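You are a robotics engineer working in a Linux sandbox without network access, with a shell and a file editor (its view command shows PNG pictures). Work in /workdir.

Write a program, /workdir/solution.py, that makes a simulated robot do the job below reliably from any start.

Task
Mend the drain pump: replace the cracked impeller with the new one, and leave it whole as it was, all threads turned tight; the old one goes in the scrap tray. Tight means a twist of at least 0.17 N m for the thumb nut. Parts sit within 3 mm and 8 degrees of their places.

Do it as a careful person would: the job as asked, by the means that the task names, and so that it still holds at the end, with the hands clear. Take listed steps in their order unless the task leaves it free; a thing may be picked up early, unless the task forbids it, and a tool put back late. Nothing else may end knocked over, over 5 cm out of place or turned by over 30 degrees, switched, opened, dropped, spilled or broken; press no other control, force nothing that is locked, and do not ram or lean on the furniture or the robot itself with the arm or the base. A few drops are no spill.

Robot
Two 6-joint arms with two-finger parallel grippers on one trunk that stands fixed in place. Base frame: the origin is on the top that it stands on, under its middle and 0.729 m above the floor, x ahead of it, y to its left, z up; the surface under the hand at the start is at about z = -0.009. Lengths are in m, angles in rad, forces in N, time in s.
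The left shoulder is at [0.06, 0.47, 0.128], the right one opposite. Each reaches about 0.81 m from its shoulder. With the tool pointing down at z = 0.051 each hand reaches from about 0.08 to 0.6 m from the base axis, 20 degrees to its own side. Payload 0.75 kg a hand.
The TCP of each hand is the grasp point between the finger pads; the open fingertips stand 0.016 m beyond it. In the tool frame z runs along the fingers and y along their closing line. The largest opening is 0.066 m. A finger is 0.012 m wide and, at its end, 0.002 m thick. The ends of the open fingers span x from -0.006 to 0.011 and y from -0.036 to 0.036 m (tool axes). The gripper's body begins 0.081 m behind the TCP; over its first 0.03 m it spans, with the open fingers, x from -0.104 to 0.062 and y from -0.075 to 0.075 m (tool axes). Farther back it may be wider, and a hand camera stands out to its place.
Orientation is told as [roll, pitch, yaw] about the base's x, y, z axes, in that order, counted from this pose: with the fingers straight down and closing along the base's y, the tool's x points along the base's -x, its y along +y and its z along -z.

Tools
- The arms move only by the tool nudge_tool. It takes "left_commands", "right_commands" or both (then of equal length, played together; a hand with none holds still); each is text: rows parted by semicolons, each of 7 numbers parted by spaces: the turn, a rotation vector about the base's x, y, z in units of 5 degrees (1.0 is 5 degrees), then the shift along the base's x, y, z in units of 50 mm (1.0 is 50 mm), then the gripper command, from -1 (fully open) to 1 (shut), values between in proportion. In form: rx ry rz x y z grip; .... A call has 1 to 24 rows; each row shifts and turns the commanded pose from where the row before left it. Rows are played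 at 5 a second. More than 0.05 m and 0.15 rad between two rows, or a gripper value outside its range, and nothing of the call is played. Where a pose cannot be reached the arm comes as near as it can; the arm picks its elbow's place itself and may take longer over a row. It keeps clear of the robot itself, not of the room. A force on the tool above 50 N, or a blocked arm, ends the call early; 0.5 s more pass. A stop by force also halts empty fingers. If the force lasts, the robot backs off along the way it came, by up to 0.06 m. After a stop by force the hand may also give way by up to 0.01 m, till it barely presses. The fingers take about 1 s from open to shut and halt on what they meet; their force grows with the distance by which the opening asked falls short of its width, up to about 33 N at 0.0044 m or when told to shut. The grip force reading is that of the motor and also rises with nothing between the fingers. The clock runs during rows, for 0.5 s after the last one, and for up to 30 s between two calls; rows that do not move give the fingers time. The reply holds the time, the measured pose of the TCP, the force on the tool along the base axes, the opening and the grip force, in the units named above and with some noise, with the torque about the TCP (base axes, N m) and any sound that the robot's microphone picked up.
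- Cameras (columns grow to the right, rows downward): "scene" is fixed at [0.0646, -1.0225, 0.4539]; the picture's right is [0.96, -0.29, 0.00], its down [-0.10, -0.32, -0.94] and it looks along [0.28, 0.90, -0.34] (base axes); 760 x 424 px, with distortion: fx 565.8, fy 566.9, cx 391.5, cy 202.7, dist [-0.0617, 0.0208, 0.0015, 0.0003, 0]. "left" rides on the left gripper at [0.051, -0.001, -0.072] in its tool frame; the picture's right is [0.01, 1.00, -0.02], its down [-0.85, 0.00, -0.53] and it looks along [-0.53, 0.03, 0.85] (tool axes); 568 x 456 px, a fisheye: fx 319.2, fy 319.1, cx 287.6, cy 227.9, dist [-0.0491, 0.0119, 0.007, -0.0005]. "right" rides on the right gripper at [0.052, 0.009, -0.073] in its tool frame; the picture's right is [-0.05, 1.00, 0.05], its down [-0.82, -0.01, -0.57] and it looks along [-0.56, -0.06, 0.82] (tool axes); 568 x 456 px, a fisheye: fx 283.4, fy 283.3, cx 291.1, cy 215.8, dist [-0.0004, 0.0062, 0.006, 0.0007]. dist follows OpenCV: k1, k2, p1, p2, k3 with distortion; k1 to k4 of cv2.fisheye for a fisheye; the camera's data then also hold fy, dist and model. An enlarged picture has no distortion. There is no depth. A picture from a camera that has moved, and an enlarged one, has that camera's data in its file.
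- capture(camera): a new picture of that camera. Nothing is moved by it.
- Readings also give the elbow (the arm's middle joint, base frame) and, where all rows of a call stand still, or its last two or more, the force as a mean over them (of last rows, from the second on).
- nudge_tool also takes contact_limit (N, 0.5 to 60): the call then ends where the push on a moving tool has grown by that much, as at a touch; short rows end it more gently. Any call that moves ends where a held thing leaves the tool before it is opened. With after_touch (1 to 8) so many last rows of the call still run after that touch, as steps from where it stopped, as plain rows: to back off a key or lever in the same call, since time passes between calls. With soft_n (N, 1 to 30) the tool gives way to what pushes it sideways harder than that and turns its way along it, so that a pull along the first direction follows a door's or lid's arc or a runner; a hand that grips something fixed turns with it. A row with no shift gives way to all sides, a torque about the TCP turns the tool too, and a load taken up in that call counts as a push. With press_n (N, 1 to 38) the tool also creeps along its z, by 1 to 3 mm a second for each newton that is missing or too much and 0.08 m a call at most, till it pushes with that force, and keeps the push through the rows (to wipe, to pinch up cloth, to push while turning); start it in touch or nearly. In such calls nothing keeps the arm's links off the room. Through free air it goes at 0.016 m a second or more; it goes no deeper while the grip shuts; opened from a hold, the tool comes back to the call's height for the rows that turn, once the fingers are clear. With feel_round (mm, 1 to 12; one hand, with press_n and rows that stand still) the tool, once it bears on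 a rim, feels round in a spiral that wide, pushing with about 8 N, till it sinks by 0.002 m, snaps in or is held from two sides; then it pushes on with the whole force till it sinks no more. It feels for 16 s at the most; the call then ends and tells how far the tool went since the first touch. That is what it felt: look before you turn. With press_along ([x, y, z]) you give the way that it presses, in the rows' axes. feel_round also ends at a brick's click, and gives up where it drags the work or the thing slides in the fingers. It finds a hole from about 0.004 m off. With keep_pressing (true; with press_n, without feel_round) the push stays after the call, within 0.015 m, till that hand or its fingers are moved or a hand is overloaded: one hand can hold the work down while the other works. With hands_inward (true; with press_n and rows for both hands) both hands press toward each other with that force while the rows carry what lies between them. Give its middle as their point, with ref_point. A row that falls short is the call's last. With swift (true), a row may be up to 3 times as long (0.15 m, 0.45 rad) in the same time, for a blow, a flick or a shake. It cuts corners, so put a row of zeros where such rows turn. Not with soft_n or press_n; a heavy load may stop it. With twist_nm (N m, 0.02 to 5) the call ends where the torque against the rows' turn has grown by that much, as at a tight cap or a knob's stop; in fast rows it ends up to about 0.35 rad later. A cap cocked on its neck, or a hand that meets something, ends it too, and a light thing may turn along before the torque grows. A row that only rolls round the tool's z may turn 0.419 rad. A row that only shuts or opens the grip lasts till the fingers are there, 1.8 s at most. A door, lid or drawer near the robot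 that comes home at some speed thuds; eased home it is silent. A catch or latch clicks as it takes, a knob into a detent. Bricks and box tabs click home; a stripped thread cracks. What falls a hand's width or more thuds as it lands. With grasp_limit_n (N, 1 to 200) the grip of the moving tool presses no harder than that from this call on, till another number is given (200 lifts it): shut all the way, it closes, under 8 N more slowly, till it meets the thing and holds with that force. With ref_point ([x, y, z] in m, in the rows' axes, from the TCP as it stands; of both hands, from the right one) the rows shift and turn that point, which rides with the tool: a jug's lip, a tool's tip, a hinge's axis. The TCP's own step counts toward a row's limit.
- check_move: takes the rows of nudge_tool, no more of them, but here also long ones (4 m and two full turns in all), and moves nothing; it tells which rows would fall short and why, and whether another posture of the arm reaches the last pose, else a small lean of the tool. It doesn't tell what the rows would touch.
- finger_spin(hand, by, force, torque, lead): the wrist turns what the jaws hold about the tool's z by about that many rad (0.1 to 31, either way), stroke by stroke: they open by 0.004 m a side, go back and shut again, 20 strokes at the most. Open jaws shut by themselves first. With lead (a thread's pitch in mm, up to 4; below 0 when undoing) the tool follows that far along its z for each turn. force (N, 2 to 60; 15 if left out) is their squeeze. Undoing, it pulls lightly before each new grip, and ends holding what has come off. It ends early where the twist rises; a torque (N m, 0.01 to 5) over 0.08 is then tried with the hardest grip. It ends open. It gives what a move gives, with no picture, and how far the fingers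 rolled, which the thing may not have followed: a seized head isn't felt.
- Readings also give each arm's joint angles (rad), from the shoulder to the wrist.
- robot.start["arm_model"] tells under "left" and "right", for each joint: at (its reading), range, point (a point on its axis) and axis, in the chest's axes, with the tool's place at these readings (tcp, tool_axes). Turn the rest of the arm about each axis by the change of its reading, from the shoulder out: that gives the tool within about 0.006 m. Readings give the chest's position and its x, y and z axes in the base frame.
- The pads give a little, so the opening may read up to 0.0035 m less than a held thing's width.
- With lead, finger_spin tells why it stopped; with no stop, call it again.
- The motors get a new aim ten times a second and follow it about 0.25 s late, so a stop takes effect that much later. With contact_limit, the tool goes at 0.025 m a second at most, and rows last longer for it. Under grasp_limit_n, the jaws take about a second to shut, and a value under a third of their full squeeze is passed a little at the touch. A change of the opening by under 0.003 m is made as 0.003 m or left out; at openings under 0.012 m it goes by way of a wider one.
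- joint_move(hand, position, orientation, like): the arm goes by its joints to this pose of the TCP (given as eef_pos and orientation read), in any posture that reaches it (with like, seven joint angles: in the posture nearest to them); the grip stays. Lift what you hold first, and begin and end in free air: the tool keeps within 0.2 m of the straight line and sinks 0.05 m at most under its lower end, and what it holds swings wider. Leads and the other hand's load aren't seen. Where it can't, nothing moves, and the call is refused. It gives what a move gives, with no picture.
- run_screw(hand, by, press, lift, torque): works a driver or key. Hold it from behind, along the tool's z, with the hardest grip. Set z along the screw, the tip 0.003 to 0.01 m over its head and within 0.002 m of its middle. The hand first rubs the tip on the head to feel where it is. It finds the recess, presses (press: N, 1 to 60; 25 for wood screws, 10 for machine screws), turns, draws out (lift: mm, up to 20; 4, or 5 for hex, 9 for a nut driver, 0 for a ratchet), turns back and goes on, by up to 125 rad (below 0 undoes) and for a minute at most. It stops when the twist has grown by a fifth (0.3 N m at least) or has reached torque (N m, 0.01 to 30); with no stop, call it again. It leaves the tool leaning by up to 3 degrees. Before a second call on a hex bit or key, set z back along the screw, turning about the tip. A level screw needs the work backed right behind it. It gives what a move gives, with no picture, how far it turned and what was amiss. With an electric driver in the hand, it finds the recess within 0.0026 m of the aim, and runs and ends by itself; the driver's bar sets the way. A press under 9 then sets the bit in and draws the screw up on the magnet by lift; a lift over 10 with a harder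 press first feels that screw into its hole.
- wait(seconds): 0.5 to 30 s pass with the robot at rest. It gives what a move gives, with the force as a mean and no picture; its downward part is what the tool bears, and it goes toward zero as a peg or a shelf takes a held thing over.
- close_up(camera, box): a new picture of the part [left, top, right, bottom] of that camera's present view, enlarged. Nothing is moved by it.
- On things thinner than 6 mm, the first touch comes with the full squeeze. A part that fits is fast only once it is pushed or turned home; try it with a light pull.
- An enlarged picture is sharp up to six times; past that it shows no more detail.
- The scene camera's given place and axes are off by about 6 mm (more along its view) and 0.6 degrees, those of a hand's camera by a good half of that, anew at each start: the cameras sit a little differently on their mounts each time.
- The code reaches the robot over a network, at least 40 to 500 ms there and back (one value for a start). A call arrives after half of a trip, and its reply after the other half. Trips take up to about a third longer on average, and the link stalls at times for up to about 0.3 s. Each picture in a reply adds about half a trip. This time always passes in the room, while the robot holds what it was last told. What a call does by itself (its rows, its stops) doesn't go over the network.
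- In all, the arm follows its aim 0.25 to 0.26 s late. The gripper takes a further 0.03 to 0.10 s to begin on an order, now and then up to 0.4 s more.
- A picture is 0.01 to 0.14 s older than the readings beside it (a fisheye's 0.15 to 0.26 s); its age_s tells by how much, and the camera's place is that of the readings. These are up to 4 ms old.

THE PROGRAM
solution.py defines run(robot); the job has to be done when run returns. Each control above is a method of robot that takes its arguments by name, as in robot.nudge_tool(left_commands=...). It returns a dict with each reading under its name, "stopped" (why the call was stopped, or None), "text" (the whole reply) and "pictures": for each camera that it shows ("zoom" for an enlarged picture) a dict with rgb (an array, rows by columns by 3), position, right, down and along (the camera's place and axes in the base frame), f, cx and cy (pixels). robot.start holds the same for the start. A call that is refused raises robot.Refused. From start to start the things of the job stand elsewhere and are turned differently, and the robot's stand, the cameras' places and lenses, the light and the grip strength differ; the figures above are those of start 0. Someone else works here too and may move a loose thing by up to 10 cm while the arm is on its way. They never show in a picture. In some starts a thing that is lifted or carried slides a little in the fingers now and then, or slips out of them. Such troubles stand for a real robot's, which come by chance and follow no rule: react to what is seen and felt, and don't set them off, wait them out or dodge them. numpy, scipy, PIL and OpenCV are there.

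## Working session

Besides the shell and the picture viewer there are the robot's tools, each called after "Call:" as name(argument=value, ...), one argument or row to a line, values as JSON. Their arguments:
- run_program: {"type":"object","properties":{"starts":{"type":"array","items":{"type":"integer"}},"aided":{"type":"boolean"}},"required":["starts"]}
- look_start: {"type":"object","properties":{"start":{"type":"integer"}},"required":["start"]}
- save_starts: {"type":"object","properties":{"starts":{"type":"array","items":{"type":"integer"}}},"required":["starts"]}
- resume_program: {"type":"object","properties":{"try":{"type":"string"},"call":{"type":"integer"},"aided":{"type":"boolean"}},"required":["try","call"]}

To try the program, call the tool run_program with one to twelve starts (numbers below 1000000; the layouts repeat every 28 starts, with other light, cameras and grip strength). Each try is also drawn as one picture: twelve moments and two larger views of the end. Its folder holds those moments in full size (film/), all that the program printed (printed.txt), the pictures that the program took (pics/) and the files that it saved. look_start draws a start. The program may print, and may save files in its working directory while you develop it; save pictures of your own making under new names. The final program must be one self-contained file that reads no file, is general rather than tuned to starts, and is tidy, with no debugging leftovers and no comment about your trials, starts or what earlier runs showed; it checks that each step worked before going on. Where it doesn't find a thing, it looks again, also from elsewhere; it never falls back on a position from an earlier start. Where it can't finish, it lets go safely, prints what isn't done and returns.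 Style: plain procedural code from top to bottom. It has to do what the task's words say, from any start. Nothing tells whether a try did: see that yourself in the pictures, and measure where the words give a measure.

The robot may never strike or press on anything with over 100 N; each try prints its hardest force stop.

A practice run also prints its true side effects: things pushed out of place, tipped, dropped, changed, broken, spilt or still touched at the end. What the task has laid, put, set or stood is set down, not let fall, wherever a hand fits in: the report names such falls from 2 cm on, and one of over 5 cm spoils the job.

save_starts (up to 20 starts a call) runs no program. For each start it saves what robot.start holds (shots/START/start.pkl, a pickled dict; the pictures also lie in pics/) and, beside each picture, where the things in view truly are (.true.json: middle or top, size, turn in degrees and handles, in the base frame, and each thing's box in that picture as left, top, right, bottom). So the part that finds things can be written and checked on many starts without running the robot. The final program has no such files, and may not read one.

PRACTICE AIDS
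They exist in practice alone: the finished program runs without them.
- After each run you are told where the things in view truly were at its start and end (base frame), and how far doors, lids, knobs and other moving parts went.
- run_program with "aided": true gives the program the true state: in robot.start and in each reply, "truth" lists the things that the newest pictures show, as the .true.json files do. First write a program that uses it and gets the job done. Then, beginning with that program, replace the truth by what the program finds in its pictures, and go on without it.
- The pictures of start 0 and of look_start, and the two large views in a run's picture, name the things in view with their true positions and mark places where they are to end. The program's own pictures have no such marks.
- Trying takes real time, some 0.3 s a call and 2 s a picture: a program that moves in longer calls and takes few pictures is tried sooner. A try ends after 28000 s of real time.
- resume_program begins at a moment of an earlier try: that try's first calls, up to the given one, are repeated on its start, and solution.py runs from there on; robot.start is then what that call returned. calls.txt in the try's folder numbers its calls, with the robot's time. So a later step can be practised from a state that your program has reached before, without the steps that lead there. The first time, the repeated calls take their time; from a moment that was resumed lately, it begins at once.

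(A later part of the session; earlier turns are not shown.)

```bash
cd /workdir; cat > summ.py <<'E'
import json,pickle,glob
for s in range(28):
    th={}
    nuts=[]
    for c in ['scene','left','right']:
        for t in json.load(open(f'shots/{s}/pics/000_{c}.true.json'))['things']:
            if t['name']=='thumb nut':
                if t['centre'] not in [n['centre'] for n in nuts]: nuts.append(t)
            else: th[t['name']]=t
    d=pickle.load(open(f'shots/{s}/start.pkl','rb'))
    print('==',s,'L',d['left_eef_pos'],'R',d['right_eef_pos'],'cam',d['pictures']['scene']['position'], d['arm_model']['left']['point'][0])
    for n in ['new impeller','cracked impeller','pump housing','inlet cover','pump motor','scrap tray','pump repair board','leaflet']:
        if n in th:
            t=th.pop(n); print('  ',n,t['centre'],t['size'],t['yaw'],t['tilt'],t['foot_top_z'])
    for t in nuts: print('   nut',t['centre'],t['size'],t['yaw'],t['foot_top_z'])
    print('   other',[(k,v.get('centre')) for k,v in th.items() if k!='scrap'])
E
python3 summ.py
```

```text
== 0 L [0.288, 0.0187, 0.2523] R [0.4026, -0.3295, 0.2539] cam [ 0.0646 -1.0225  0.4539] [0.06, 0.47, -0.048]
   new impeller [0.29, -0.18, 0.013] [0.05, 0.047, 0.021] 11.0 0 [0.002, 0.023]
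   pump housing [0.254, -0.04, 0.086] [0.122, 0.102, 0.036] -79.0 0 [0.067, 0.104]
   inlet cover [0.27, -0.037, 0.119] [0.122, 0.046, 0.031] -79.0 0 [0.104, 0.134]
   pump motor [0.275, -0.036, 0.063] [0.143, 0.105, 0.12] -79.0 0 [0.002, 0.123]
   scrap tray [0.377, -0.286, 0.013] [0.13, 0.1, 0.022] 91.0 0 [0.002, 0.024]
   pump repair board [0.267, -0.044, -0.003] [0.652, 0.266, 0.012] -82.0 0 [-0.009, 0.002]
   leaflet [0.566, -0.348, 0.123] [0.42, 0.193, 0.265] -84.0 0 [-0.009, 0.256]
   nut [0.261, 0.012, 0.119] [0.024, 0.024, 0.015] -79.0 [0.111, 0.127]
   nut [0.28, -0.086, 0.119] [0.024, 0.024, 0.015] -79.0 [0.111, 0.127]
   other [('cream pillowcase', [0.813, -0.352, 0.154]), ('orange t-shirt', [0.385, -0.699, 0.017]), ('ironing board', [0.803, -0.257, -0.291]), ('empty jar', [0.572, -0.685, 0.049])]
== 1 L [0.3305, 0.1241, 0.2516] R [0.3093, -0.1697, 0.2528] cam [-0.4463  0.8052  0.382 ] [0.06, 0.47, -0.048]
   new impeller [0.174, -0.085, 0.015] [0.048, 0.046, 0.02] 141.0 0 [0.005, 0.025]
   pump housing [0.227, 0.033, 0.085] [0.119, 0.099, 0.035] -81.0 0 [0.068, 0.103]
   inlet cover [0.242, 0.035, 0.118] [0.119, 0.044, 0.03] -81.0 0 [0.103, 0.132]
   pump motor [0.247, 0.036, 0.063] [0.139, 0.102, 0.117] -81.0 0 [0.005, 0.121]
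   scrap tray [0.363, -0.199, 0.016] [0.13, 0.1, 0.022] 103.0 0 [0.005, 0.027]
   pump repair board [0.246, 0.02, -0.001] [0.643, 0.259, 0.011] -77.0 0 [-0.006, 0.005]
   leaflet [0.567, -0.276, 0.126] [0.42, 0.193, 0.265] -77.0 0 [-0.006, 0.259]
   nut [0.235, 0.083, 0.118] [0.023, 0.023, 0.015] -81.0 [0.11, 0.125]
   nut [0.25, -0.012, 0.118] [0.023, 0.023, 0.015] -81.0 [0.11, 0.125]
   other [('empty jar', [0.384, -0.417, 0.052]), ('iron heat dial', [0.733, 0.136, 0.229]), ('iron', [0.729, 0.15, 0.226])]
== 2 L [0.3467, 0.0657, 0.2506] R [0.2919, -0.1995, 0.274] cam [-0.4804  0.3041  0.3869] [0.06, 0.47, -0.048]
   new impeller [0.166, -0.26, 0.014] [0.048, 0.046, 0.02] 72.0 0 [0.003, 0.024]
   pump housing [0.228, -0.026, 0.084] [0.119, 0.099, 0.035] -74.0 0 [0.067, 0.102]
   inlet cover [0.243, -0.022, 0.117] [0.119, 0.045, 0.03] -74.0 0 [0.102, 0.132]
   pump motor [0.247, -0.021, 0.062] [0.139, 0.102, 0.117] -74.0 0 [0.003, 0.121]
   scrap tray [0.279, -0.181, 0.014] [0.13, 0.1, 0.022] 180.0 0 [0.003, 0.025]
   pump repair board [0.243, -0.042, -0.002] [0.652, 0.269, 0.012] -86.0 0 [-0.008, 0.003]
   leaflet [0.514, -0.385, 0.124] [0.42, 0.193, 0.265] -86.0 0 [-0.008, 0.257]
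   nut [0.23, 0.024, 0.117] [0.023, 0.023, 0.015] -74.0 [0.109, 0.124]
   nut [0.256, -0.069, 0.117] [0.023, 0.023, 0.015] -74.0 [0.109, 0.124]
   other [('iron heat dial', [0.742, -0.004, 0.227]), ('iron', [0.741, 0.011, 0.224]), ('stain remover bottle', [0.407, 0.456, 0.107])]
== 3 L [0.3008, 0.4706, 0.3242] R [0.3195, -0.3127, 0.3328] cam [-0.372   0.8094  0.3944] [0.06, 0.47, -0.048]
   new impeller [0.194, -0.264, 0.014] [0.052, 0.049, 0.022] -67.0 0 [0.003, 0.025]
   pump housing [0.248, -0.057, 0.09] [0.128, 0.106, 0.038] -85.0 0 [0.071, 0.109]
   inlet cover [0.264, -0.056, 0.125] [0.128, 0.048, 0.032] -85.0 0 [0.109, 0.141]
   pump motor [0.269, -0.055, 0.066] [0.15, 0.11, 0.126] -85.0 0 [0.003, 0.129]
   scrap tray [0.344, -0.309, 0.014] [0.13, 0.1, 0.022] 90.0 0 [0.003, 0.025]
   pump repair board [0.265, -0.072, -0.002] [0.618, 0.274, 0.011] -89.0 0 [-0.008, 0.003]
   leaflet [0.526, -0.416, 0.125] [0.42, 0.193, 0.265] -91.0 0 [-0.008, 0.258]
   nut [0.259, -0.004, 0.125] [0.025, 0.025, 0.016] -85.0 [0.117, 0.133]
   nut [0.269, -0.108, 0.125] [0.025, 0.025, 0.016] -85.0 [0.117, 0.133]
   other [('laundry detergent', [0.427, 0.465, 0.135])]
== 4 L [0.2874, 0.0189, 0.2544] R [0.389, -0.3761, 0.2843] cam [-0.419   0.7081  0.5317] [0.06, 0.47, -0.048]
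   new impeller [0.192, -0.22, 0.018] [0.049, 0.047, 0.021] 177.0 0 [0.007, 0.028]
   pump housing [0.256, -0.075, 0.09] [0.121, 0.101, 0.036] -98.0 0 [0.072, 0.108]
   inlet cover [0.272, -0.078, 0.123] [0.121, 0.045, 0.03] -98.0 0 [0.108, 0.138]
   pump motor [0.277, -0.078, 0.067] [0.142, 0.104, 0.119] -98.0 0 [0.007, 0.127]
   scrap tray [0.362, -0.26, 0.018] [0.13, 0.1, 0.022] 102.0 0 [0.007, 0.029]
   pump repair board [0.272, -0.054, 0.002] [0.628, 0.259, 0.011] -84.0 0 [-0.004, 0.007]
   leaflet [0.563, -0.367, 0.129] [0.42, 0.193, 0.265] -85.0 0 [-0.004, 0.261]
   nut [0.279, -0.029, 0.123] [0.024, 0.024, 0.015] -98.0 [0.115, 0.13]
   nut [0.265, -0.126, 0.123] [0.024, 0.024, 0.015] -98.0 [0.115, 0.13]
   other [('cream pillowcase', [0.806, -0.385, 0.159]), ('orange t-shirt', [0.364, -0.714, 0.022])]
== 5 L [0.2839, 0.0517, 0.2593] R [0.3133, -0.1622, 0.2602] cam [-0.3177 -0.9121  0.5003] [0.06, 0.47, -0.048]
   new impeller [0.137, -0.084, 0.02] [0.049, 0.047, 0.021] 23.0 0 [0.009, 0.03]
   pump housing [0.236, -0.01, 0.092] [0.122, 0.101, 0.036] -71.0 0 [0.074, 0.11]
   inlet cover [0.251, -0.005, 0.125] [0.122, 0.046, 0.03] -71.0 0 [0.11, 0.14]
   pump motor [0.256, -0.004, 0.069] [0.143, 0.105, 0.12] -71.0 0 [0.009, 0.129]
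   scrap tray [0.356, -0.232, 0.02] [0.13, 0.1, 0.022] 88.0 0 [0.009, 0.031]
   pump repair board [0.256, -0.02, 0.004] [0.613, 0.273, 0.011] -84.0 0 [-0.002, 0.009]
   leaflet [0.536, -0.354, 0.131] [0.42, 0.193, 0.265] -84.0 0 [-0.002, 0.263]
   nut [0.235, 0.042, 0.125] [0.024, 0.024, 0.015] -71.0 [0.117, 0.133]
   nut [0.268, -0.052, 0.125] [0.024, 0.024, 0.015] -71.0 [0.117, 0.133]
   other []
== 6 L [0.339, 0.0978, 0.2552] R [0.2967, -0.1914, 0.2566] cam [ 0.202  -1.4085  0.5465] [0.06, 0.47, -0.048]
   new impeller [0.208, -0.163, 0.013] [0.051, 0.048, 0.021] 79.0 0 [0.002, 0.024]
   pump housing [0.255, 0.006, 0.087] [0.125, 0.104, 0.037] -83.0 0 [0.068, 0.105]
   inlet cover [0.272, 0.008, 0.121] [0.125, 0.047, 0.031] -83.0 0 [0.105, 0.137]
   pump motor [0.276, 0.008, 0.064] [0.146, 0.107, 0.123] -83.0 0 [0.002, 0.125]
   scrap tray [0.411, -0.22, 0.013] [0.13, 0.1, 0.022] 110.0 0 [0.002, 0.024]
   pump repair board [0.28, -0.007, -0.004] [0.623, 0.264, 0.012] -76.0 0 [-0.009, 0.002]
   leaflet [0.608, -0.295, 0.123] [0.42, 0.193, 0.265] -76.0 0 [-0.009, 0.256]
   nut [0.265, 0.058, 0.121] [0.024, 0.024, 0.016] -83.0 [0.113, 0.129]
   nut [0.278, -0.042, 0.121] [0.024, 0.024, 0.016] -83.0 [0.113, 0.129]
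   other [('iron heat dial', [0.763, 0.122, 0.225]), ('iron', [0.76, 0.135, 0.222])]
== 7 L [0.3003, 0.47, 0.3237] R [0.3404, -0.3751, 0.2654] cam [-0.6179  1.0182  0.6817] [0.06, 0.47, -0.048]
   new impeller [0.151, -0.211, 0.02] [0.051, 0.049, 0.022] -173.0 0 [0.009, 0.031]
   pump housing [0.201, -0.048, 0.095] [0.126, 0.105, 0.037] -102.0 0 [0.076, 0.113]
   inlet cover [0.217, -0.051, 0.129] [0.126, 0.047, 0.031] -102.0 0 [0.113, 0.145]
   pump motor [0.222, -0.052, 0.071] [0.147, 0.108, 0.124] -102.0 0 [0.009, 0.133]
   scrap tray [0.264, -0.269, 0.02] [0.13, 0.1, 0.022] -87.0 0 [0.009, 0.031]
   pump repair board [0.22, -0.04, 0.004] [0.636, 0.27, 0.011] -91.0 0 [-0.002, 0.009]
   leaflet [0.469, -0.407, 0.131] [0.42, 0.193, 0.265] -91.0 0 [-0.002, 0.263]
   nut [0.228, -0.001, 0.129] [0.025, 0.025, 0.016] -102.0 [0.121, 0.137]
   nut [0.207, -0.101, 0.129] [0.025, 0.025, 0.016] -102.0 [0.121, 0.137]
   other [('laundry detergent', [0.418, 0.483, 0.141]), ('cream pillowcase', [0.709, -0.435, 0.161]), ('ironing board', [0.714, -0.339, -0.283]), ('orange t-shirt', [0.229, -0.707, 0.024])]
== 8 L [0.2858, 0.0332, 0.2557] R [0.3171, -0.2731, 0.2802] cam [-0.4045  0.3556  0.4212] [0.06, 0.47, -0.048]
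   new impeller [0.17, -0.252, 0.018] [0.049, 0.047, 0.021] -171.0 0 [0.007, 0.028]
   pump housing [0.227, -0.027, 0.089] [0.121, 0.101, 0.036] -87.0 0 [0.071, 0.107]
   inlet cover [0.243, -0.026, 0.122] [0.121, 0.045, 0.03] -87.0 0 [0.107, 0.137]
   pump motor [0.248, -0.026, 0.067] [0.142, 0.104, 0.119] -87.0 0 [0.007, 0.126]
   scrap tray [0.289, -0.284, 0.018] [0.13, 0.1, 0.022] 92.0 0 [0.007, 0.029]
   pump repair board [0.235, -0.043, 0.001] [0.617, 0.268, 0.011] -92.0 0 [-0.004, 0.007]
   leaflet [0.471, -0.43, 0.128] [0.42, 0.193, 0.265] -94.0 0 [-0.004, 0.261]
   nut [0.241, 0.023, 0.122] [0.024, 0.024, 0.015] -87.0 [0.115, 0.13]
   nut [0.246, -0.075, 0.122] [0.024, 0.024, 0.015] -87.0 [0.115, 0.13]
   other [('cream pillowcase', [0.715, -0.447, 0.159])]
== 9 L [0.2851, 0.0449, 0.2628] R [0.296, -0.1933, 0.2643] cam [-0.4912  0.2962  0.3695] [0.06, 0.47, -0.048]
   new impeller [0.098, -0.159, 0.015] [0.051, 0.049, 0.022] -36.0 19 [-0.006, 0.037]
   pump housing [0.217, -0.025, 0.094] [0.127, 0.105, 0.038] -74.0 0 [0.075, 0.113]
   inlet cover [0.233, -0.02, 0.129] [0.127, 0.047, 0.032] -74.0 0 [0.113, 0.145]
   pump motor [0.238, -0.019, 0.07] [0.148, 0.109, 0.125] -74.0 0 [0.008, 0.133]
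   scrap tray [0.336, -0.206, 0.019] [0.13, 0.1, 0.022] 14.0 0 [0.008, 0.03]
   pump repair board [0.211, -0.003, 0.003] [0.614, 0.274, 0.011] -75.0 0 [-0.003, 0.008]
   leaflet [0.556, -0.302, 0.13] [0.42, 0.193, 0.265] -75.0 0 [-0.003, 0.262]
   nut [0.219, 0.029, 0.129] [0.025, 0.025, 0.016] -74.0 [0.121, 0.137]
   nut [0.247, -0.069, 0.129] [0.025, 0.025, 0.016] -74.0 [0.121, 0.137]
   other [('empty jar', [0.355, -0.417, 0.055]), ('iron heat dial', [0.693, 0.13, 0.24]), ('iron', [0.689, 0.145, 0.236])]
== 10 L [0.3347, 0.1131, 0.2607] R [0.341, -0.2415, 0.2622] cam [-0.201   0.4588  0.4382] [0.06, 0.47, -0.048]
   new impeller [0.294, -0.151, 0.019] [0.05, 0.048, 0.021] 62.0 0 [0.008, 0.03]
   pump housing [0.274, -0.005, 0.093] [0.124, 0.103, 0.037] -83.0 0 [0.074, 0.111]
   inlet cover [0.29, -0.003, 0.126] [0.124, 0.046, 0.031] -83.0 0 [0.111, 0.142]
   pump motor [0.295, -0.002, 0.069] [0.145, 0.106, 0.122] -83.0 0 [0.008, 0.13]
   scrap tray [0.422, -0.232, 0.019] [0.13, 0.1, 0.022] 108.0 0 [0.008, 0.03]
   pump repair board [0.295, -0.014, 0.003] [0.656, 0.265, 0.012] -75.0 0 [-0.003, 0.008]
   leaflet [0.63, -0.271, 0.129] [0.42, 0.193, 0.265] -75.0 0 [-0.003, 0.262]
   nut [0.284, 0.047, 0.126] [0.024, 0.024, 0.015] -83.0 [0.119, 0.134]
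   nut [0.296, -0.053, 0.126] [0.024, 0.024, 0.015] -83.0 [0.119, 0.134]
   other [('canning jar', [0.355, -0.468, 0.052]), ('iron heat dial', [0.777, 0.119, 0.236])]
== 11 L [0.3961, 0.4714, 0.2776] R [0.319, -0.3356, 0.284] cam [-0.7283  0.9945  0.6268] [0.06, 0.47, -0.048]
   new impeller [0.052, -0.116, 0.008] [0.051, 0.048, 0.021] -39.0 17 [-0.012, 0.029]
   pump housing [0.194, -0.035, 0.087] [0.125, 0.104, 0.037] -88.0 0 [0.068, 0.105]
   inlet cover [0.211, -0.034, 0.121] [0.125, 0.047, 0.031] -88.0 0 [0.105, 0.136]
   pump motor [0.216, -0.034, 0.063] [0.146, 0.107, 0.123] -88.0 0 [0.002, 0.125]
   scrap tray [0.269, -0.247, 0.013] [0.13, 0.1, 0.022] 64.0 0 [0.002, 0.024]
   pump repair board [0.204, -0.025, -0.004] [0.644, 0.275, 0.011] -90.0 0 [-0.009, 0.002]
   leaflet [0.459, -0.396, 0.123] [0.42, 0.193, 0.265] -89.0 0 [-0.009, 0.256]
   nut [0.209, 0.016, 0.121] [0.024, 0.024, 0.016] -88.0 [0.113, 0.128]
   nut [0.213, -0.085, 0.121] [0.024, 0.024, 0.016] -88.0 [0.113, 0.128]
   other [('cream pillowcase', [0.701, -0.41, 0.153]), ('ironing board', [0.705, -0.314, -0.291])]
== 12 L [0.2835, 0.0543, 0.2632] R [0.2838, -0.2112, 0.3032] cam [-0.1577  0.5009  0.4742] [0.06, 0.47, -0.048]
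   new impeller [0.196, -0.183, 0.02] [0.051, 0.048, 0.022] -128.0 0 [0.009, 0.031]
   pump housing [0.215, -0.007, 0.095] [0.125, 0.104, 0.037] -88.0 0 [0.076, 0.113]
   inlet cover [0.232, -0.007, 0.129] [0.125, 0.047, 0.031] -88.0 0 [0.113, 0.144]
   pump motor [0.237, -0.006, 0.071] [0.147, 0.108, 0.123] -88.0 0 [0.009, 0.133]
   scrap tray [0.333, -0.254, 0.02] [0.13, 0.1, 0.022] 91.0 0 [0.009, 0.031]
   pump repair board [0.234, -0.018, 0.003] [0.625, 0.277, 0.012] -85.0 0 [-0.002, 0.009]
   leaflet [0.509, -0.357, 0.13] [0.42, 0.193, 0.265] -85.0 0 [-0.002, 0.263]
   nut [0.23, 0.044, 0.129] [0.024, 0.024, 0.016] -88.0 [0.121, 0.137]
   nut [0.233, -0.057, 0.129] [0.024, 0.024, 0.016] -88.0 [0.121, 0.137]
   other []
== 13 L [0.3338, 0.1146, 0.2511] R [0.2968, -0.1917, 0.2523] cam [ 0.1717 -1.0407  0.4866] [0.06, 0.47, -0.048]
   new impeller [0.176, -0.116, 0.015] [0.048, 0.046, 0.02] 41.0 0 [0.005, 0.025]
   pump housing [0.239, 0.012, 0.085] [0.118, 0.098, 0.035] -80.0 0 [0.067, 0.103]
   inlet cover [0.254, 0.015, 0.117] [0.118, 0.044, 0.03] -80.0 0 [0.103, 0.132]
   pump motor [0.259, 0.016, 0.063] [0.139, 0.102, 0.117] -80.0 0 [0.005, 0.121]
   scrap tray [0.358, -0.206, 0.016] [0.13, 0.1, 0.022] 112.0 0 [0.005, 0.027]
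   pump repair board [0.249, 0.005, -0.001] [0.638, 0.267, 0.012] -77.0 0 [-0.007, 0.005]
   leaflet [0.57, -0.291, 0.126] [0.42, 0.193, 0.265] -77.0 0 [-0.007, 0.258]
   nut [0.246, 0.062, 0.117] [0.023, 0.023, 0.015] -80.0 [0.11, 0.125]
   nut [0.263, -0.033, 0.117] [0.023, 0.023, 0.015] -80.0 [0.11, 0.125]
   other [('iron heat dial', [0.736, 0.12, 0.237]), ('iron', [0.732, 0.135, 0.234]), ('foam seal can', [0.331, 0.539, 0.088])]
== 14 L [0.3494, 0.057, 0.2608] R [0.2786, -0.2188, 0.3005] cam [-0.6403  0.5838  0.4655] [0.06, 0.47, -0.048]
   new impeller [0.191, -0.133, 0.02] [0.048, 0.046, 0.02] -179.0 0 [0.01, 0.031]
   pump housing [0.215, -0.028, 0.091] [0.118, 0.099, 0.035] -91.0 0 [0.073, 0.108]
   inlet cover [0.23, -0.029, 0.123] [0.118, 0.044, 0.03] -91.0 0 [0.108, 0.138]
   pump motor [0.235, -0.029, 0.069] [0.139, 0.102, 0.117] -91.0 0 [0.01, 0.127]
   scrap tray [0.302, -0.244, 0.021] [0.13, 0.1, 0.022] 109.0 0 [0.01, 0.032]
   pump repair board [0.223, -0.033, 0.004] [0.619, 0.265, 0.012] -84.0 0 [-0.001, 0.01]
   leaflet [0.508, -0.373, 0.131] [0.42, 0.193, 0.265] -84.0 0 [-0.001, 0.264]
   nut [0.231, 0.019, 0.123] [0.023, 0.023, 0.015] -91.0 [0.116, 0.131]
   nut [0.229, -0.077, 0.123] [0.023, 0.023, 0.015] -91.0 [0.116, 0.131]
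   other [('iron heat dial', [0.72, 0.026, 0.241]), ('iron', [0.718, 0.042, 0.237])]
== 15 L [0.3414, 0.091, 0.255] R [0.3144, -0.1609, 0.2552] cam [-0.4266  0.3939  0.3901] [0.06, 0.47, -0.048]
   new impeller [0.125, -0.074, 0.013] [0.05, 0.048, 0.021] 125.0 0 [0.003, 0.024]
   pump housing [0.203, 0.023, 0.087] [0.124, 0.103, 0.037] -70.0 0 [0.069, 0.106]
   inlet cover [0.218, 0.029, 0.121] [0.124, 0.047, 0.031] -70.0 0 [0.105, 0.137]
   pump motor [0.223, 0.03, 0.064] [0.146, 0.107, 0.122] -70.0 0 [0.003, 0.125]
   scrap tray [0.342, -0.198, 0.014] [0.13, 0.1, 0.022] 97.0 0 [0.003, 0.025]
   pump repair board [0.22, 0.012, -0.003] [0.633, 0.279, 0.012] -78.0 0 [-0.009, 0.003]
   leaflet [0.542, -0.289, 0.124] [0.42, 0.193, 0.265] -79.0 0 [-0.009, 0.256]
   nut [0.201, 0.076, 0.121] [0.024, 0.024, 0.016] -70.0 [0.113, 0.129]
   nut [0.235, -0.019, 0.121] [0.024, 0.024, 0.016] -70.0 [0.113, 0.129]
   other [('iron heat dial', [0.708, 0.121, 0.23]), ('iron', [0.704, 0.135, 0.226])]
== 16 L [0.3359, 0.1104, 0.2573] R [0.3028, -0.1809, 0.2575] cam [-0.3776  0.44    0.3372] [0.06, 0.47, -0.048]
   new impeller [0.123, -0.061, 0.014] [0.051, 0.048, 0.022] -24.0 0 [0.003, 0.025]
   pump housing [0.206, 0.008, 0.088] [0.125, 0.104, 0.037] -81.0 0 [0.07, 0.107]
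   inlet cover [0.222, 0.011, 0.123] [0.125, 0.047, 0.031] -81.0 0 [0.107, 0.138]
   pump motor [0.227, 0.012, 0.065] [0.147, 0.108, 0.123] -81.0 0 [0.003, 0.127]
   scrap tray [0.324, -0.199, 0.014] [0.13, 0.1, 0.022] 101.0 0 [0.003, 0.025]
   pump repair board [0.208, 0.014, -0.003] [0.652, 0.267, 0.012] -78.0 0 [-0.009, 0.003]
   leaflet [0.524, -0.287, 0.124] [0.42, 0.193, 0.265] -78.0 0 [-0.009, 0.257]
   nut [0.214, 0.061, 0.123] [0.024, 0.024, 0.016] -81.0 [0.115, 0.13]
   nut [0.23, -0.04, 0.123] [0.024, 0.024, 0.016] -81.0 [0.115, 0.13]
   other [('iron heat dial', [0.696, 0.123, 0.228]), ('iron', [0.693, 0.138, 0.225])]
== 17 L [0.3001, 0.4692, 0.3233] R [0.2894, -0.3028, 0.3558] cam [-0.7391 -1.1123  0.6496] [0.06, 0.47, -0.048]
   new impeller [0.072, -0.119, 0.02] [0.051, 0.048, 0.021] 10.0 0 [0.009, 0.031]
   pump housing [0.193, -0.069, 0.094] [0.125, 0.104, 0.037] -92.0 0 [0.076, 0.113]
   inlet cover [0.209, -0.07, 0.129] [0.125, 0.047, 0.031] -92.0 0 [0.113, 0.144]
   pump motor [0.214, -0.07, 0.071] [0.147, 0.107, 0.123] -92.0 0 [0.009, 0.132]
   scrap tray [0.222, -0.28, 0.02] [0.13, 0.1, 0.022] 84.0 0 [0.009, 0.031]
   pump repair board [0.2, -0.055, 0.004] [0.629, 0.268, 0.011] -95.0 0 [-0.002, 0.009]
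   leaflet [0.415, -0.47, 0.131] [0.42, 0.193, 0.265] -94.0 0 [-0.002, 0.263]
   nut [0.211, -0.019, 0.129] [0.024, 0.024, 0.016] -92.0 [0.121, 0.136]
   nut [0.207, -0.121, 0.129] [0.024, 0.024, 0.016] -92.0 [0.121, 0.136]
   other [('bleach jug', [0.421, 0.436, 0.143]), ('cream pillowcase', [0.659, -0.484, 0.161])]
== 18 L [0.2867, 0.0326, 0.2554] R [0.3131, -0.2773, 0.2968] cam [-0.1596  0.4926  0.3624] [0.06, 0.47, -0.048]
   new impeller [0.203, -0.251, 0.015] [0.05, 0.048, 0.021] -41.0 0 [0.004, 0.025]
   pump housing [0.222, -0.036, 0.088] [0.124, 0.103, 0.037] -85.0 0 [0.07, 0.107]
   inlet cover [0.238, -0.035, 0.122] [0.124, 0.046, 0.031] -85.0 0 [0.107, 0.138]
   pump motor [0.243, -0.034, 0.065] [0.145, 0.106, 0.122] -85.0 0 [0.004, 0.126]
   scrap tray [0.328, -0.277, 0.015] [0.13, 0.1, 0.022] 94.0 0 [0.004, 0.026]
   pump repair board [0.226, -0.031, -0.002] [0.659, 0.266, 0.012] -84.0 0 [-0.008, 0.004]
   leaflet [0.513, -0.387, 0.125] [0.42, 0.193, 0.265] -84.0 0 [-0.008, 0.258]
   nut [0.233, 0.015, 0.122] [0.024, 0.024, 0.015] -85.0 [0.114, 0.13]
   nut [0.242, -0.085, 0.122] [0.024, 0.024, 0.015] -85.0 [0.114, 0.13]
   other [('iron heat dial', [0.723, 0.027, 0.233]), ('iron', [0.721, 0.042, 0.229])]
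== 19 L [0.3953, 0.4719, 0.2621] R [0.3051, -0.2864, 0.2692] cam [-0.3736 -0.8833  0.6108] [0.06, 0.47, -0.048]
   new impeller [0.11, -0.11, 0.021] [0.052, 0.049, 0.022] -9.0 27 [-0.002, 0.044]
   pump housing [0.232, -0.067, 0.098] [0.127, 0.106, 0.038] -78.0 0 [0.079, 0.117]
   inlet cover [0.248, -0.064, 0.133] [0.127, 0.048, 0.032] -78.0 0 [0.117, 0.149]
   pump motor [0.253, -0.063, 0.074] [0.149, 0.109, 0.125] -78.0 0 [0.012, 0.137]
   scrap tray [0.319, -0.278, 0.023] [0.13, 0.1, 0.022] 90.0 0 [0.012, 0.034]
   pump repair board [0.25, -0.051, 0.006] [0.611, 0.269, 0.012] -90.0 0 [0.0, 0.012]
   leaflet [0.505, -0.415, 0.132] [0.42, 0.193, 0.265] -88.0 0 [0.0, 0.265]
   nut [0.237, -0.013, 0.133] [0.025, 0.025, 0.016] -78.0 [0.125, 0.141]
   nut [0.259, -0.115, 0.133] [0.025, 0.025, 0.016] -78.0 [0.125, 0.141]
   other []
== 20 L [0.2855, 0.0398, 0.2601] R [0.372, -0.2776, 0.2619] cam [-0.2527 -0.9618  0.4753] [0.06, 0.47, -0.048]
   new impeller [0.123, -0.135, 0.021] [0.049, 0.047, 0.021] 98.0 0 [0.011, 0.032]
   pump housing [0.207, 0.003, 0.093] [0.121, 0.1, 0.036] -93.0 0 [0.075, 0.111]
   inlet cover [0.223, 0.003, 0.126] [0.121, 0.045, 0.03] -93.0 0 [0.111, 0.141]
   pump motor [0.228, 0.002, 0.07] [0.141, 0.104, 0.119] -93.0 0 [0.011, 0.13]
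   scrap tray [0.317, -0.233, 0.022] [0.13, 0.1, 0.022] 100.0 0 [0.011, 0.033]
   pump repair board [0.223, -0.008, 0.005] [0.615, 0.259, 0.012] -84.0 0 [0.0, 0.011]
   leaflet [0.506, -0.34, 0.132] [0.42, 0.193, 0.265] -84.0 0 [0.0, 0.265]
   nut [0.226, 0.051, 0.126] [0.024, 0.024, 0.015] -93.0 [0.118, 0.134]
   nut [0.22, -0.046, 0.126] [0.024, 0.024, 0.015] -93.0 [0.118, 0.134]
   other [('cream pillowcase', [0.757, -0.338, 0.162]), ('ironing board', [0.751, -0.243, -0.282]), ('iron heat dial', [0.72, 0.049, 0.244]), ('iron', [0.718, 0.064, 0.24])]
== 21 L [0.3491, 0.0568, 0.2561] R [0.3037, -0.1789, 0.2581] cam [-0.4717  0.2037  0.4109] [0.06, 0.47, -0.048]
   new impeller [0.207, -0.15, 0.013] [0.052, 0.049, 0.022] 24.0 0 [0.002, 0.024]
   pump housing [0.263, -0.014, 0.089] [0.127, 0.106, 0.038] -76.0 0 [0.07, 0.108]
   inlet cover [0.279, -0.01, 0.123] [0.127, 0.048, 0.032] -76.0 0 [0.108, 0.139]
   pump motor [0.284, -0.009, 0.065] [0.149, 0.109, 0.125] -76.0 0 [0.002, 0.127]
   scrap tray [0.356, -0.149, 0.013] [0.13, 0.1, 0.022] -175.0 0 [0.002, 0.024]
   pump repair board [0.279, -0.01, -0.003] [0.649, 0.27, 0.012] -76.0 0 [-0.009, 0.002]
   leaflet [0.608, -0.303, 0.123] [0.42, 0.193, 0.265] -77.0 0 [-0.009, 0.256]
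   nut [0.267, 0.04, 0.123] [0.025, 0.025, 0.016] -76.0 [0.115, 0.131]
   nut [0.291, -0.06, 0.123] [0.025, 0.025, 0.016] -76.0 [0.115, 0.131]
   other [('iron heat dial', [0.764, 0.112, 0.232]), ('iron', [0.76, 0.127, 0.228])]
== 22 L [0.2849, 0.0412, 0.2565] R [0.3407, -0.2923, 0.2589] cam [-0.4338  0.7624  0.6172] [0.06, 0.47, -0.048]
   new impeller [0.12, -0.151, 0.015] [0.05, 0.048, 0.021] 131.0 0 [0.005, 0.026]
   pump housing [0.215, -0.012, 0.089] [0.124, 0.103, 0.037] -92.0 0 [0.071, 0.107]
   inlet cover [0.231, -0.013, 0.123] [0.124, 0.046, 0.031] -92.0 0 [0.107, 0.138]
   pump motor [0.236, -0.013, 0.066] [0.145, 0.106, 0.122] -92.0 0 [0.005, 0.127]
   scrap tray [0.281, -0.243, 0.016] [0.13, 0.1, 0.022] 102.0 0 [0.005, 0.027]
   pump repair board [0.223, -0.03, -0.001] [0.648, 0.262, 0.012] -90.0 0 [-0.007, 0.005]
   leaflet [0.479, -0.392, 0.126] [0.42, 0.193, 0.265] -89.0 0 [-0.007, 0.258]
   nut [0.234, 0.038, 0.123] [0.024, 0.024, 0.015] -92.0 [0.115, 0.131]
   nut [0.229, -0.063, 0.123] [0.024, 0.024, 0.015] -92.0 [0.115, 0.131]
   other [('cream pillowcase', [0.72, -0.415, 0.156]), ('ironing board', [0.723, -0.319, -0.288]), ('iron heat dial', [0.723, -0.024, 0.227]), ('iron', [0.723, -0.01, 0.223])]
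== 23 L [0.328, 0.1326, 0.2575] R [0.3045, -0.1783, 0.258] cam [-0.3059 -0.8906  0.4839] [0.06, 0.47, -0.048]
   new impeller [0.15, -0.089, 0.014] [0.051, 0.049, 0.022] 95.0 0 [0.003, 0.025]
   pump housing [0.202, 0.013, 0.088] [0.126, 0.104, 0.037] -69.0 0 [0.07, 0.107]
   inlet cover [0.217, 0.019, 0.123] [0.126, 0.047, 0.031] -69.0 0 [0.107, 0.139]
   pump motor [0.222, 0.021, 0.065] [0.147, 0.108, 0.124] -69.0 0 [0.003, 0.127]
   scrap tray [0.342, -0.229, 0.014] [0.13, 0.1, 0.022] 101.0 0 [0.003, 0.025]
   pump repair board [0.224, 0.002, -0.003] [0.633, 0.276, 0.011] -80.0 0 [-0.008, 0.003]
   leaflet [0.535, -0.307, 0.124] [0.42, 0.193, 0.265] -80.0 0 [-0.008, 0.257]
   nut [0.199, 0.067, 0.123] [0.025, 0.025, 0.016] -69.0 [0.115, 0.131]
   nut [0.235, -0.028, 0.123] [0.025, 0.025, 0.016] -69.0 [0.115, 0.131]
   other [('canning jar', [0.332, -0.436, 0.048]), ('iron heat dial', [0.716, 0.095, 0.235]), ('iron', [0.713, 0.11, 0.232]), ('foam seal can', [0.359, 0.512, 0.087])]
== 24 L [0.3395, 0.0975, 0.2567] R [0.2637, -0.1174, 0.2985] cam [-0.3247  0.4111  0.3748] [0.06, 0.47, -0.048]
   new impeller [0.259, -0.13, 0.018] [0.049, 0.047, 0.021] 146.0 0 [0.007, 0.028]
   pump housing [0.24, 0.035, 0.09] [0.121, 0.101, 0.036] -83.0 0 [0.072, 0.108]
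   inlet cover [0.256, 0.037, 0.123] [0.121, 0.045, 0.03] -83.0 0 [0.108, 0.138]
   pump motor [0.26, 0.038, 0.067] [0.142, 0.104, 0.119] -83.0 0 [0.007, 0.127]
   scrap tray [0.349, -0.171, 0.018] [0.13, 0.1, 0.022] 83.0 0 [0.007, 0.029]
   pump repair board [0.248, 0.041, 0.002] [0.652, 0.263, 0.012] -80.0 0 [-0.004, 0.007]
   leaflet [0.567, -0.301, 0.129] [0.42, 0.193, 0.265] -77.0 0 [-0.004, 0.261]
   nut [0.249, 0.086, 0.123] [0.024, 0.024, 0.015] -83.0 [0.115, 0.13]
   nut [0.262, -0.012, 0.123] [0.024, 0.024, 0.015] -83.0 [0.115, 0.13]
   other [('foam seal can', [0.341, -0.399, 0.091]), ('iron heat dial', [0.739, 0.135, 0.236]), ('iron', [0.736, 0.15, 0.232])]
== 25 L [0.2873, 0.0236, 0.2529] R [0.326, -0.2611, 0.2556] cam [-0.5016  0.2706  0.3667] [0.06, 0.47, -0.048]
   new impeller [0.144, -0.192, 0.013] [0.05, 0.048, 0.021] -112.0 0 [0.002, 0.023]
   pump housing [0.222, -0.037, 0.086] [0.124, 0.103, 0.037] -81.0 0 [0.068, 0.104]
   inlet cover [0.238, -0.034, 0.12] [0.124, 0.046, 0.031] -81.0 0 [0.104, 0.135]
   pump motor [0.242, -0.033, 0.063] [0.145, 0.106, 0.122] -81.0 0 [0.002, 0.124]
   scrap tray [0.327, -0.274, 0.013] [0.13, 0.1, 0.022] 96.0 0 [0.002, 0.024]
   pump repair board [0.241, -0.022, -0.004] [0.657, 0.262, 0.011] -84.0 0 [-0.009, 0.002]
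   leaflet [0.525, -0.353, 0.123] [0.42, 0.193, 0.265] -84.0 0 [-0.009, 0.256]
   nut [0.23, 0.016, 0.12] [0.024, 0.024, 0.015] -81.0 [0.112, 0.128]
   nut [0.246, -0.084, 0.12] [0.024, 0.024, 0.015] -81.0 [0.112, 0.128]
   other []
== 26 L [0.3961, 0.4686, 0.2756] R [0.2853, -0.2099, 0.2818] cam [-0.379   0.833   0.3486] [0.06, 0.47, -0.048]
   new impeller [0.106, -0.045, 0.014] [0.05, 0.047, 0.021] 133.0 0 [0.004, 0.025]
   pump housing [0.206, -0.023, 0.087] [0.122, 0.101, 0.036] -88.0 0 [0.069, 0.105]
   inlet cover [0.222, -0.023, 0.12] [0.122, 0.046, 0.03] -88.0 0 [0.105, 0.135]
   pump motor [0.227, -0.023, 0.064] [0.143, 0.105, 0.12] -88.0 0 [0.004, 0.124]
   scrap tray [0.291, -0.271, 0.015] [0.13, 0.1, 0.022] 88.0 0 [0.004, 0.026]
   pump repair board [0.207, -0.031, -0.002] [0.624, 0.269, 0.011] -88.0 0 [-0.008, 0.004]
   leaflet [0.474, -0.39, 0.125] [0.42, 0.193, 0.265] -87.0 0 [-0.008, 0.258]
   nut [0.22, 0.027, 0.12] [0.024, 0.024, 0.015] -88.0 [0.112, 0.128]
   nut [0.224, -0.072, 0.12] [0.024, 0.024, 0.015] -88.0 [0.112, 0.128]
   other [('wood glue bottle', [0.359, 0.452, 0.067])]
== 27 L [0.2783, 0.0747, 0.2664] R [0.2972, -0.192, 0.2678] cam [-0.3759  0.4465  0.4115] [0.06, 0.47, -0.048]
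   new impeller [0.136, -0.065, 0.022] [0.052, 0.049, 0.022] -6.0 0 [0.011, 0.033]
   pump housing [0.245, -0.012, 0.098] [0.128, 0.106, 0.038] -88.0 0 [0.079, 0.117]
   inlet cover [0.261, -0.012, 0.133] [0.128, 0.048, 0.032] -88.0 0 [0.117, 0.149]
   pump motor [0.266, -0.012, 0.074] [0.15, 0.11, 0.126] -88.0 0 [0.011, 0.137]
   scrap tray [0.301, -0.246, 0.022] [0.13, 0.1, 0.022] 90.0 0 [0.011, 0.033]
   pump repair board [0.26, -0.022, 0.005] [0.638, 0.26, 0.011] -90.0 0 [0.0, 0.011]
   leaflet [0.518, -0.389, 0.132] [0.42, 0.193, 0.265] -89.0 0 [0.0, 0.265]
   nut [0.26, 0.04, 0.133] [0.025, 0.025, 0.016] -88.0 [0.125, 0.14]
   nut [0.263, -0.064, 0.133] [0.025, 0.025, 0.016] -88.0 [0.125, 0.141]
   other []
```

```bash
cd /workdir; mkdir -p v; python3 -c "
from PIL import Image
for k in range(0,28,12):
    W=Image.new('RGB',(3*570,4*318))
    for i,s in enumerate(range(k,min(28,k+12))):
        W.paste(Image.open(f'shots/{s}/pics/000_scene.png').resize((570,318)),(i%3*570,i//3*318))
    W.save(f'v/scene{k}.jpg',quality=90)
"
```

```text
(no output)
```

View /workdir/v/scene0.jpg

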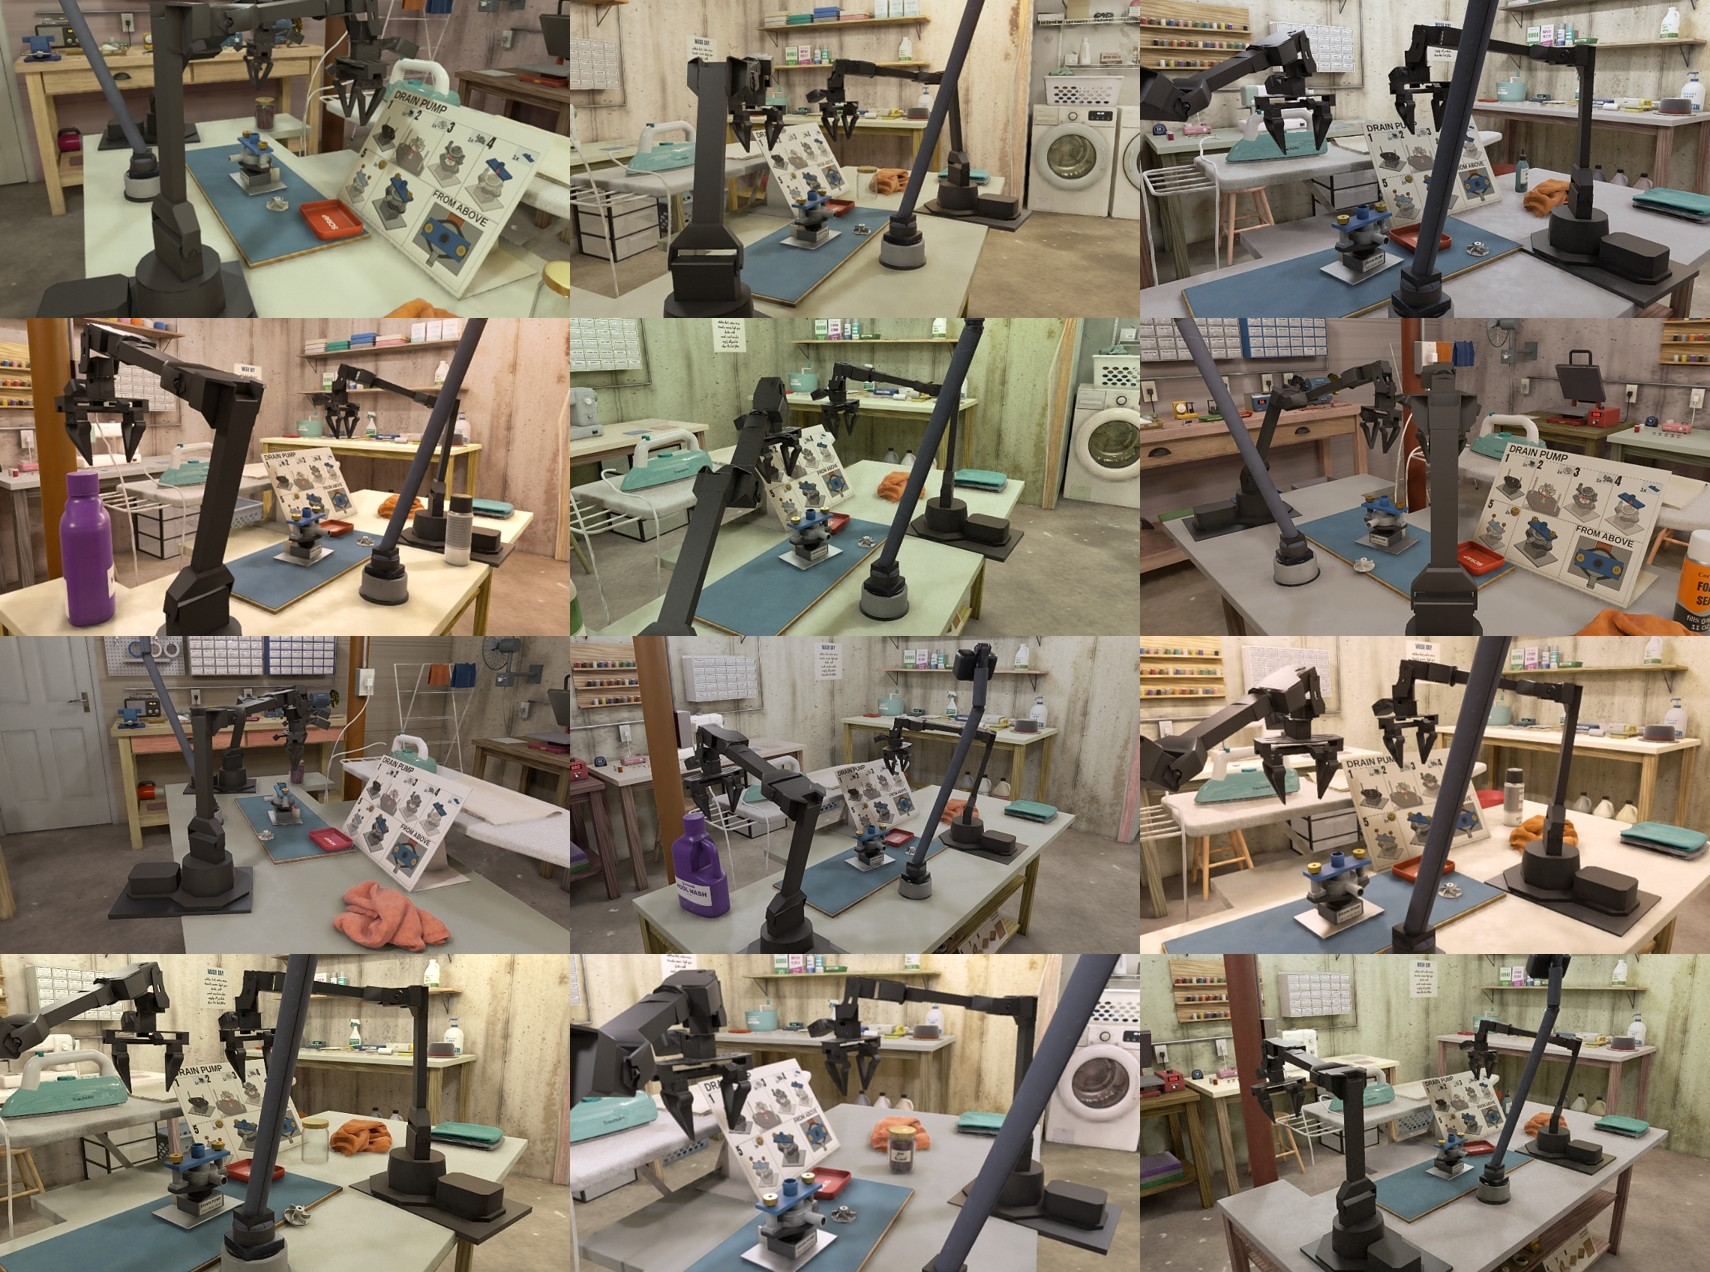

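```bash
cd /workdir; cat > solution.py <<'E'
import numpy as np
def run(robot):
    print(robot.start['truth'])
    th=robot.start['truth']
    r=robot.capture(camera='scene')
    print(r.keys())
    print(r['truth'])
    T=r['truth']
    if isinstance(T,dict):
        T=T.get('things') or T.get('scene')
    if isinstance(T,dict): T=T['things']
    for t in T:
        if t['name'] in('leaflet',):
            b=t['box']
            robot.close_up(camera='scene',box=b)
            w=(b[2]-b[0])/2;h=(b[3]-b[1])/3
            for i in range(2):
                for j in range(3):
                    robot.close_up(camera='scene',box=[int(b[0]+i*w),int(b[1]+j*h),int(b[0]+i*w+w),int(b[1]+j*h+h)])
        if t['name'] in('pump motor','new impeller'):
            b=t['box']
            r=robot.close_up(camera='scene',box=[b[0]-10,b[1]-25,b[2]+10,b[3]+5])
            print(r['text'])
E
```

```text
(no output)
```

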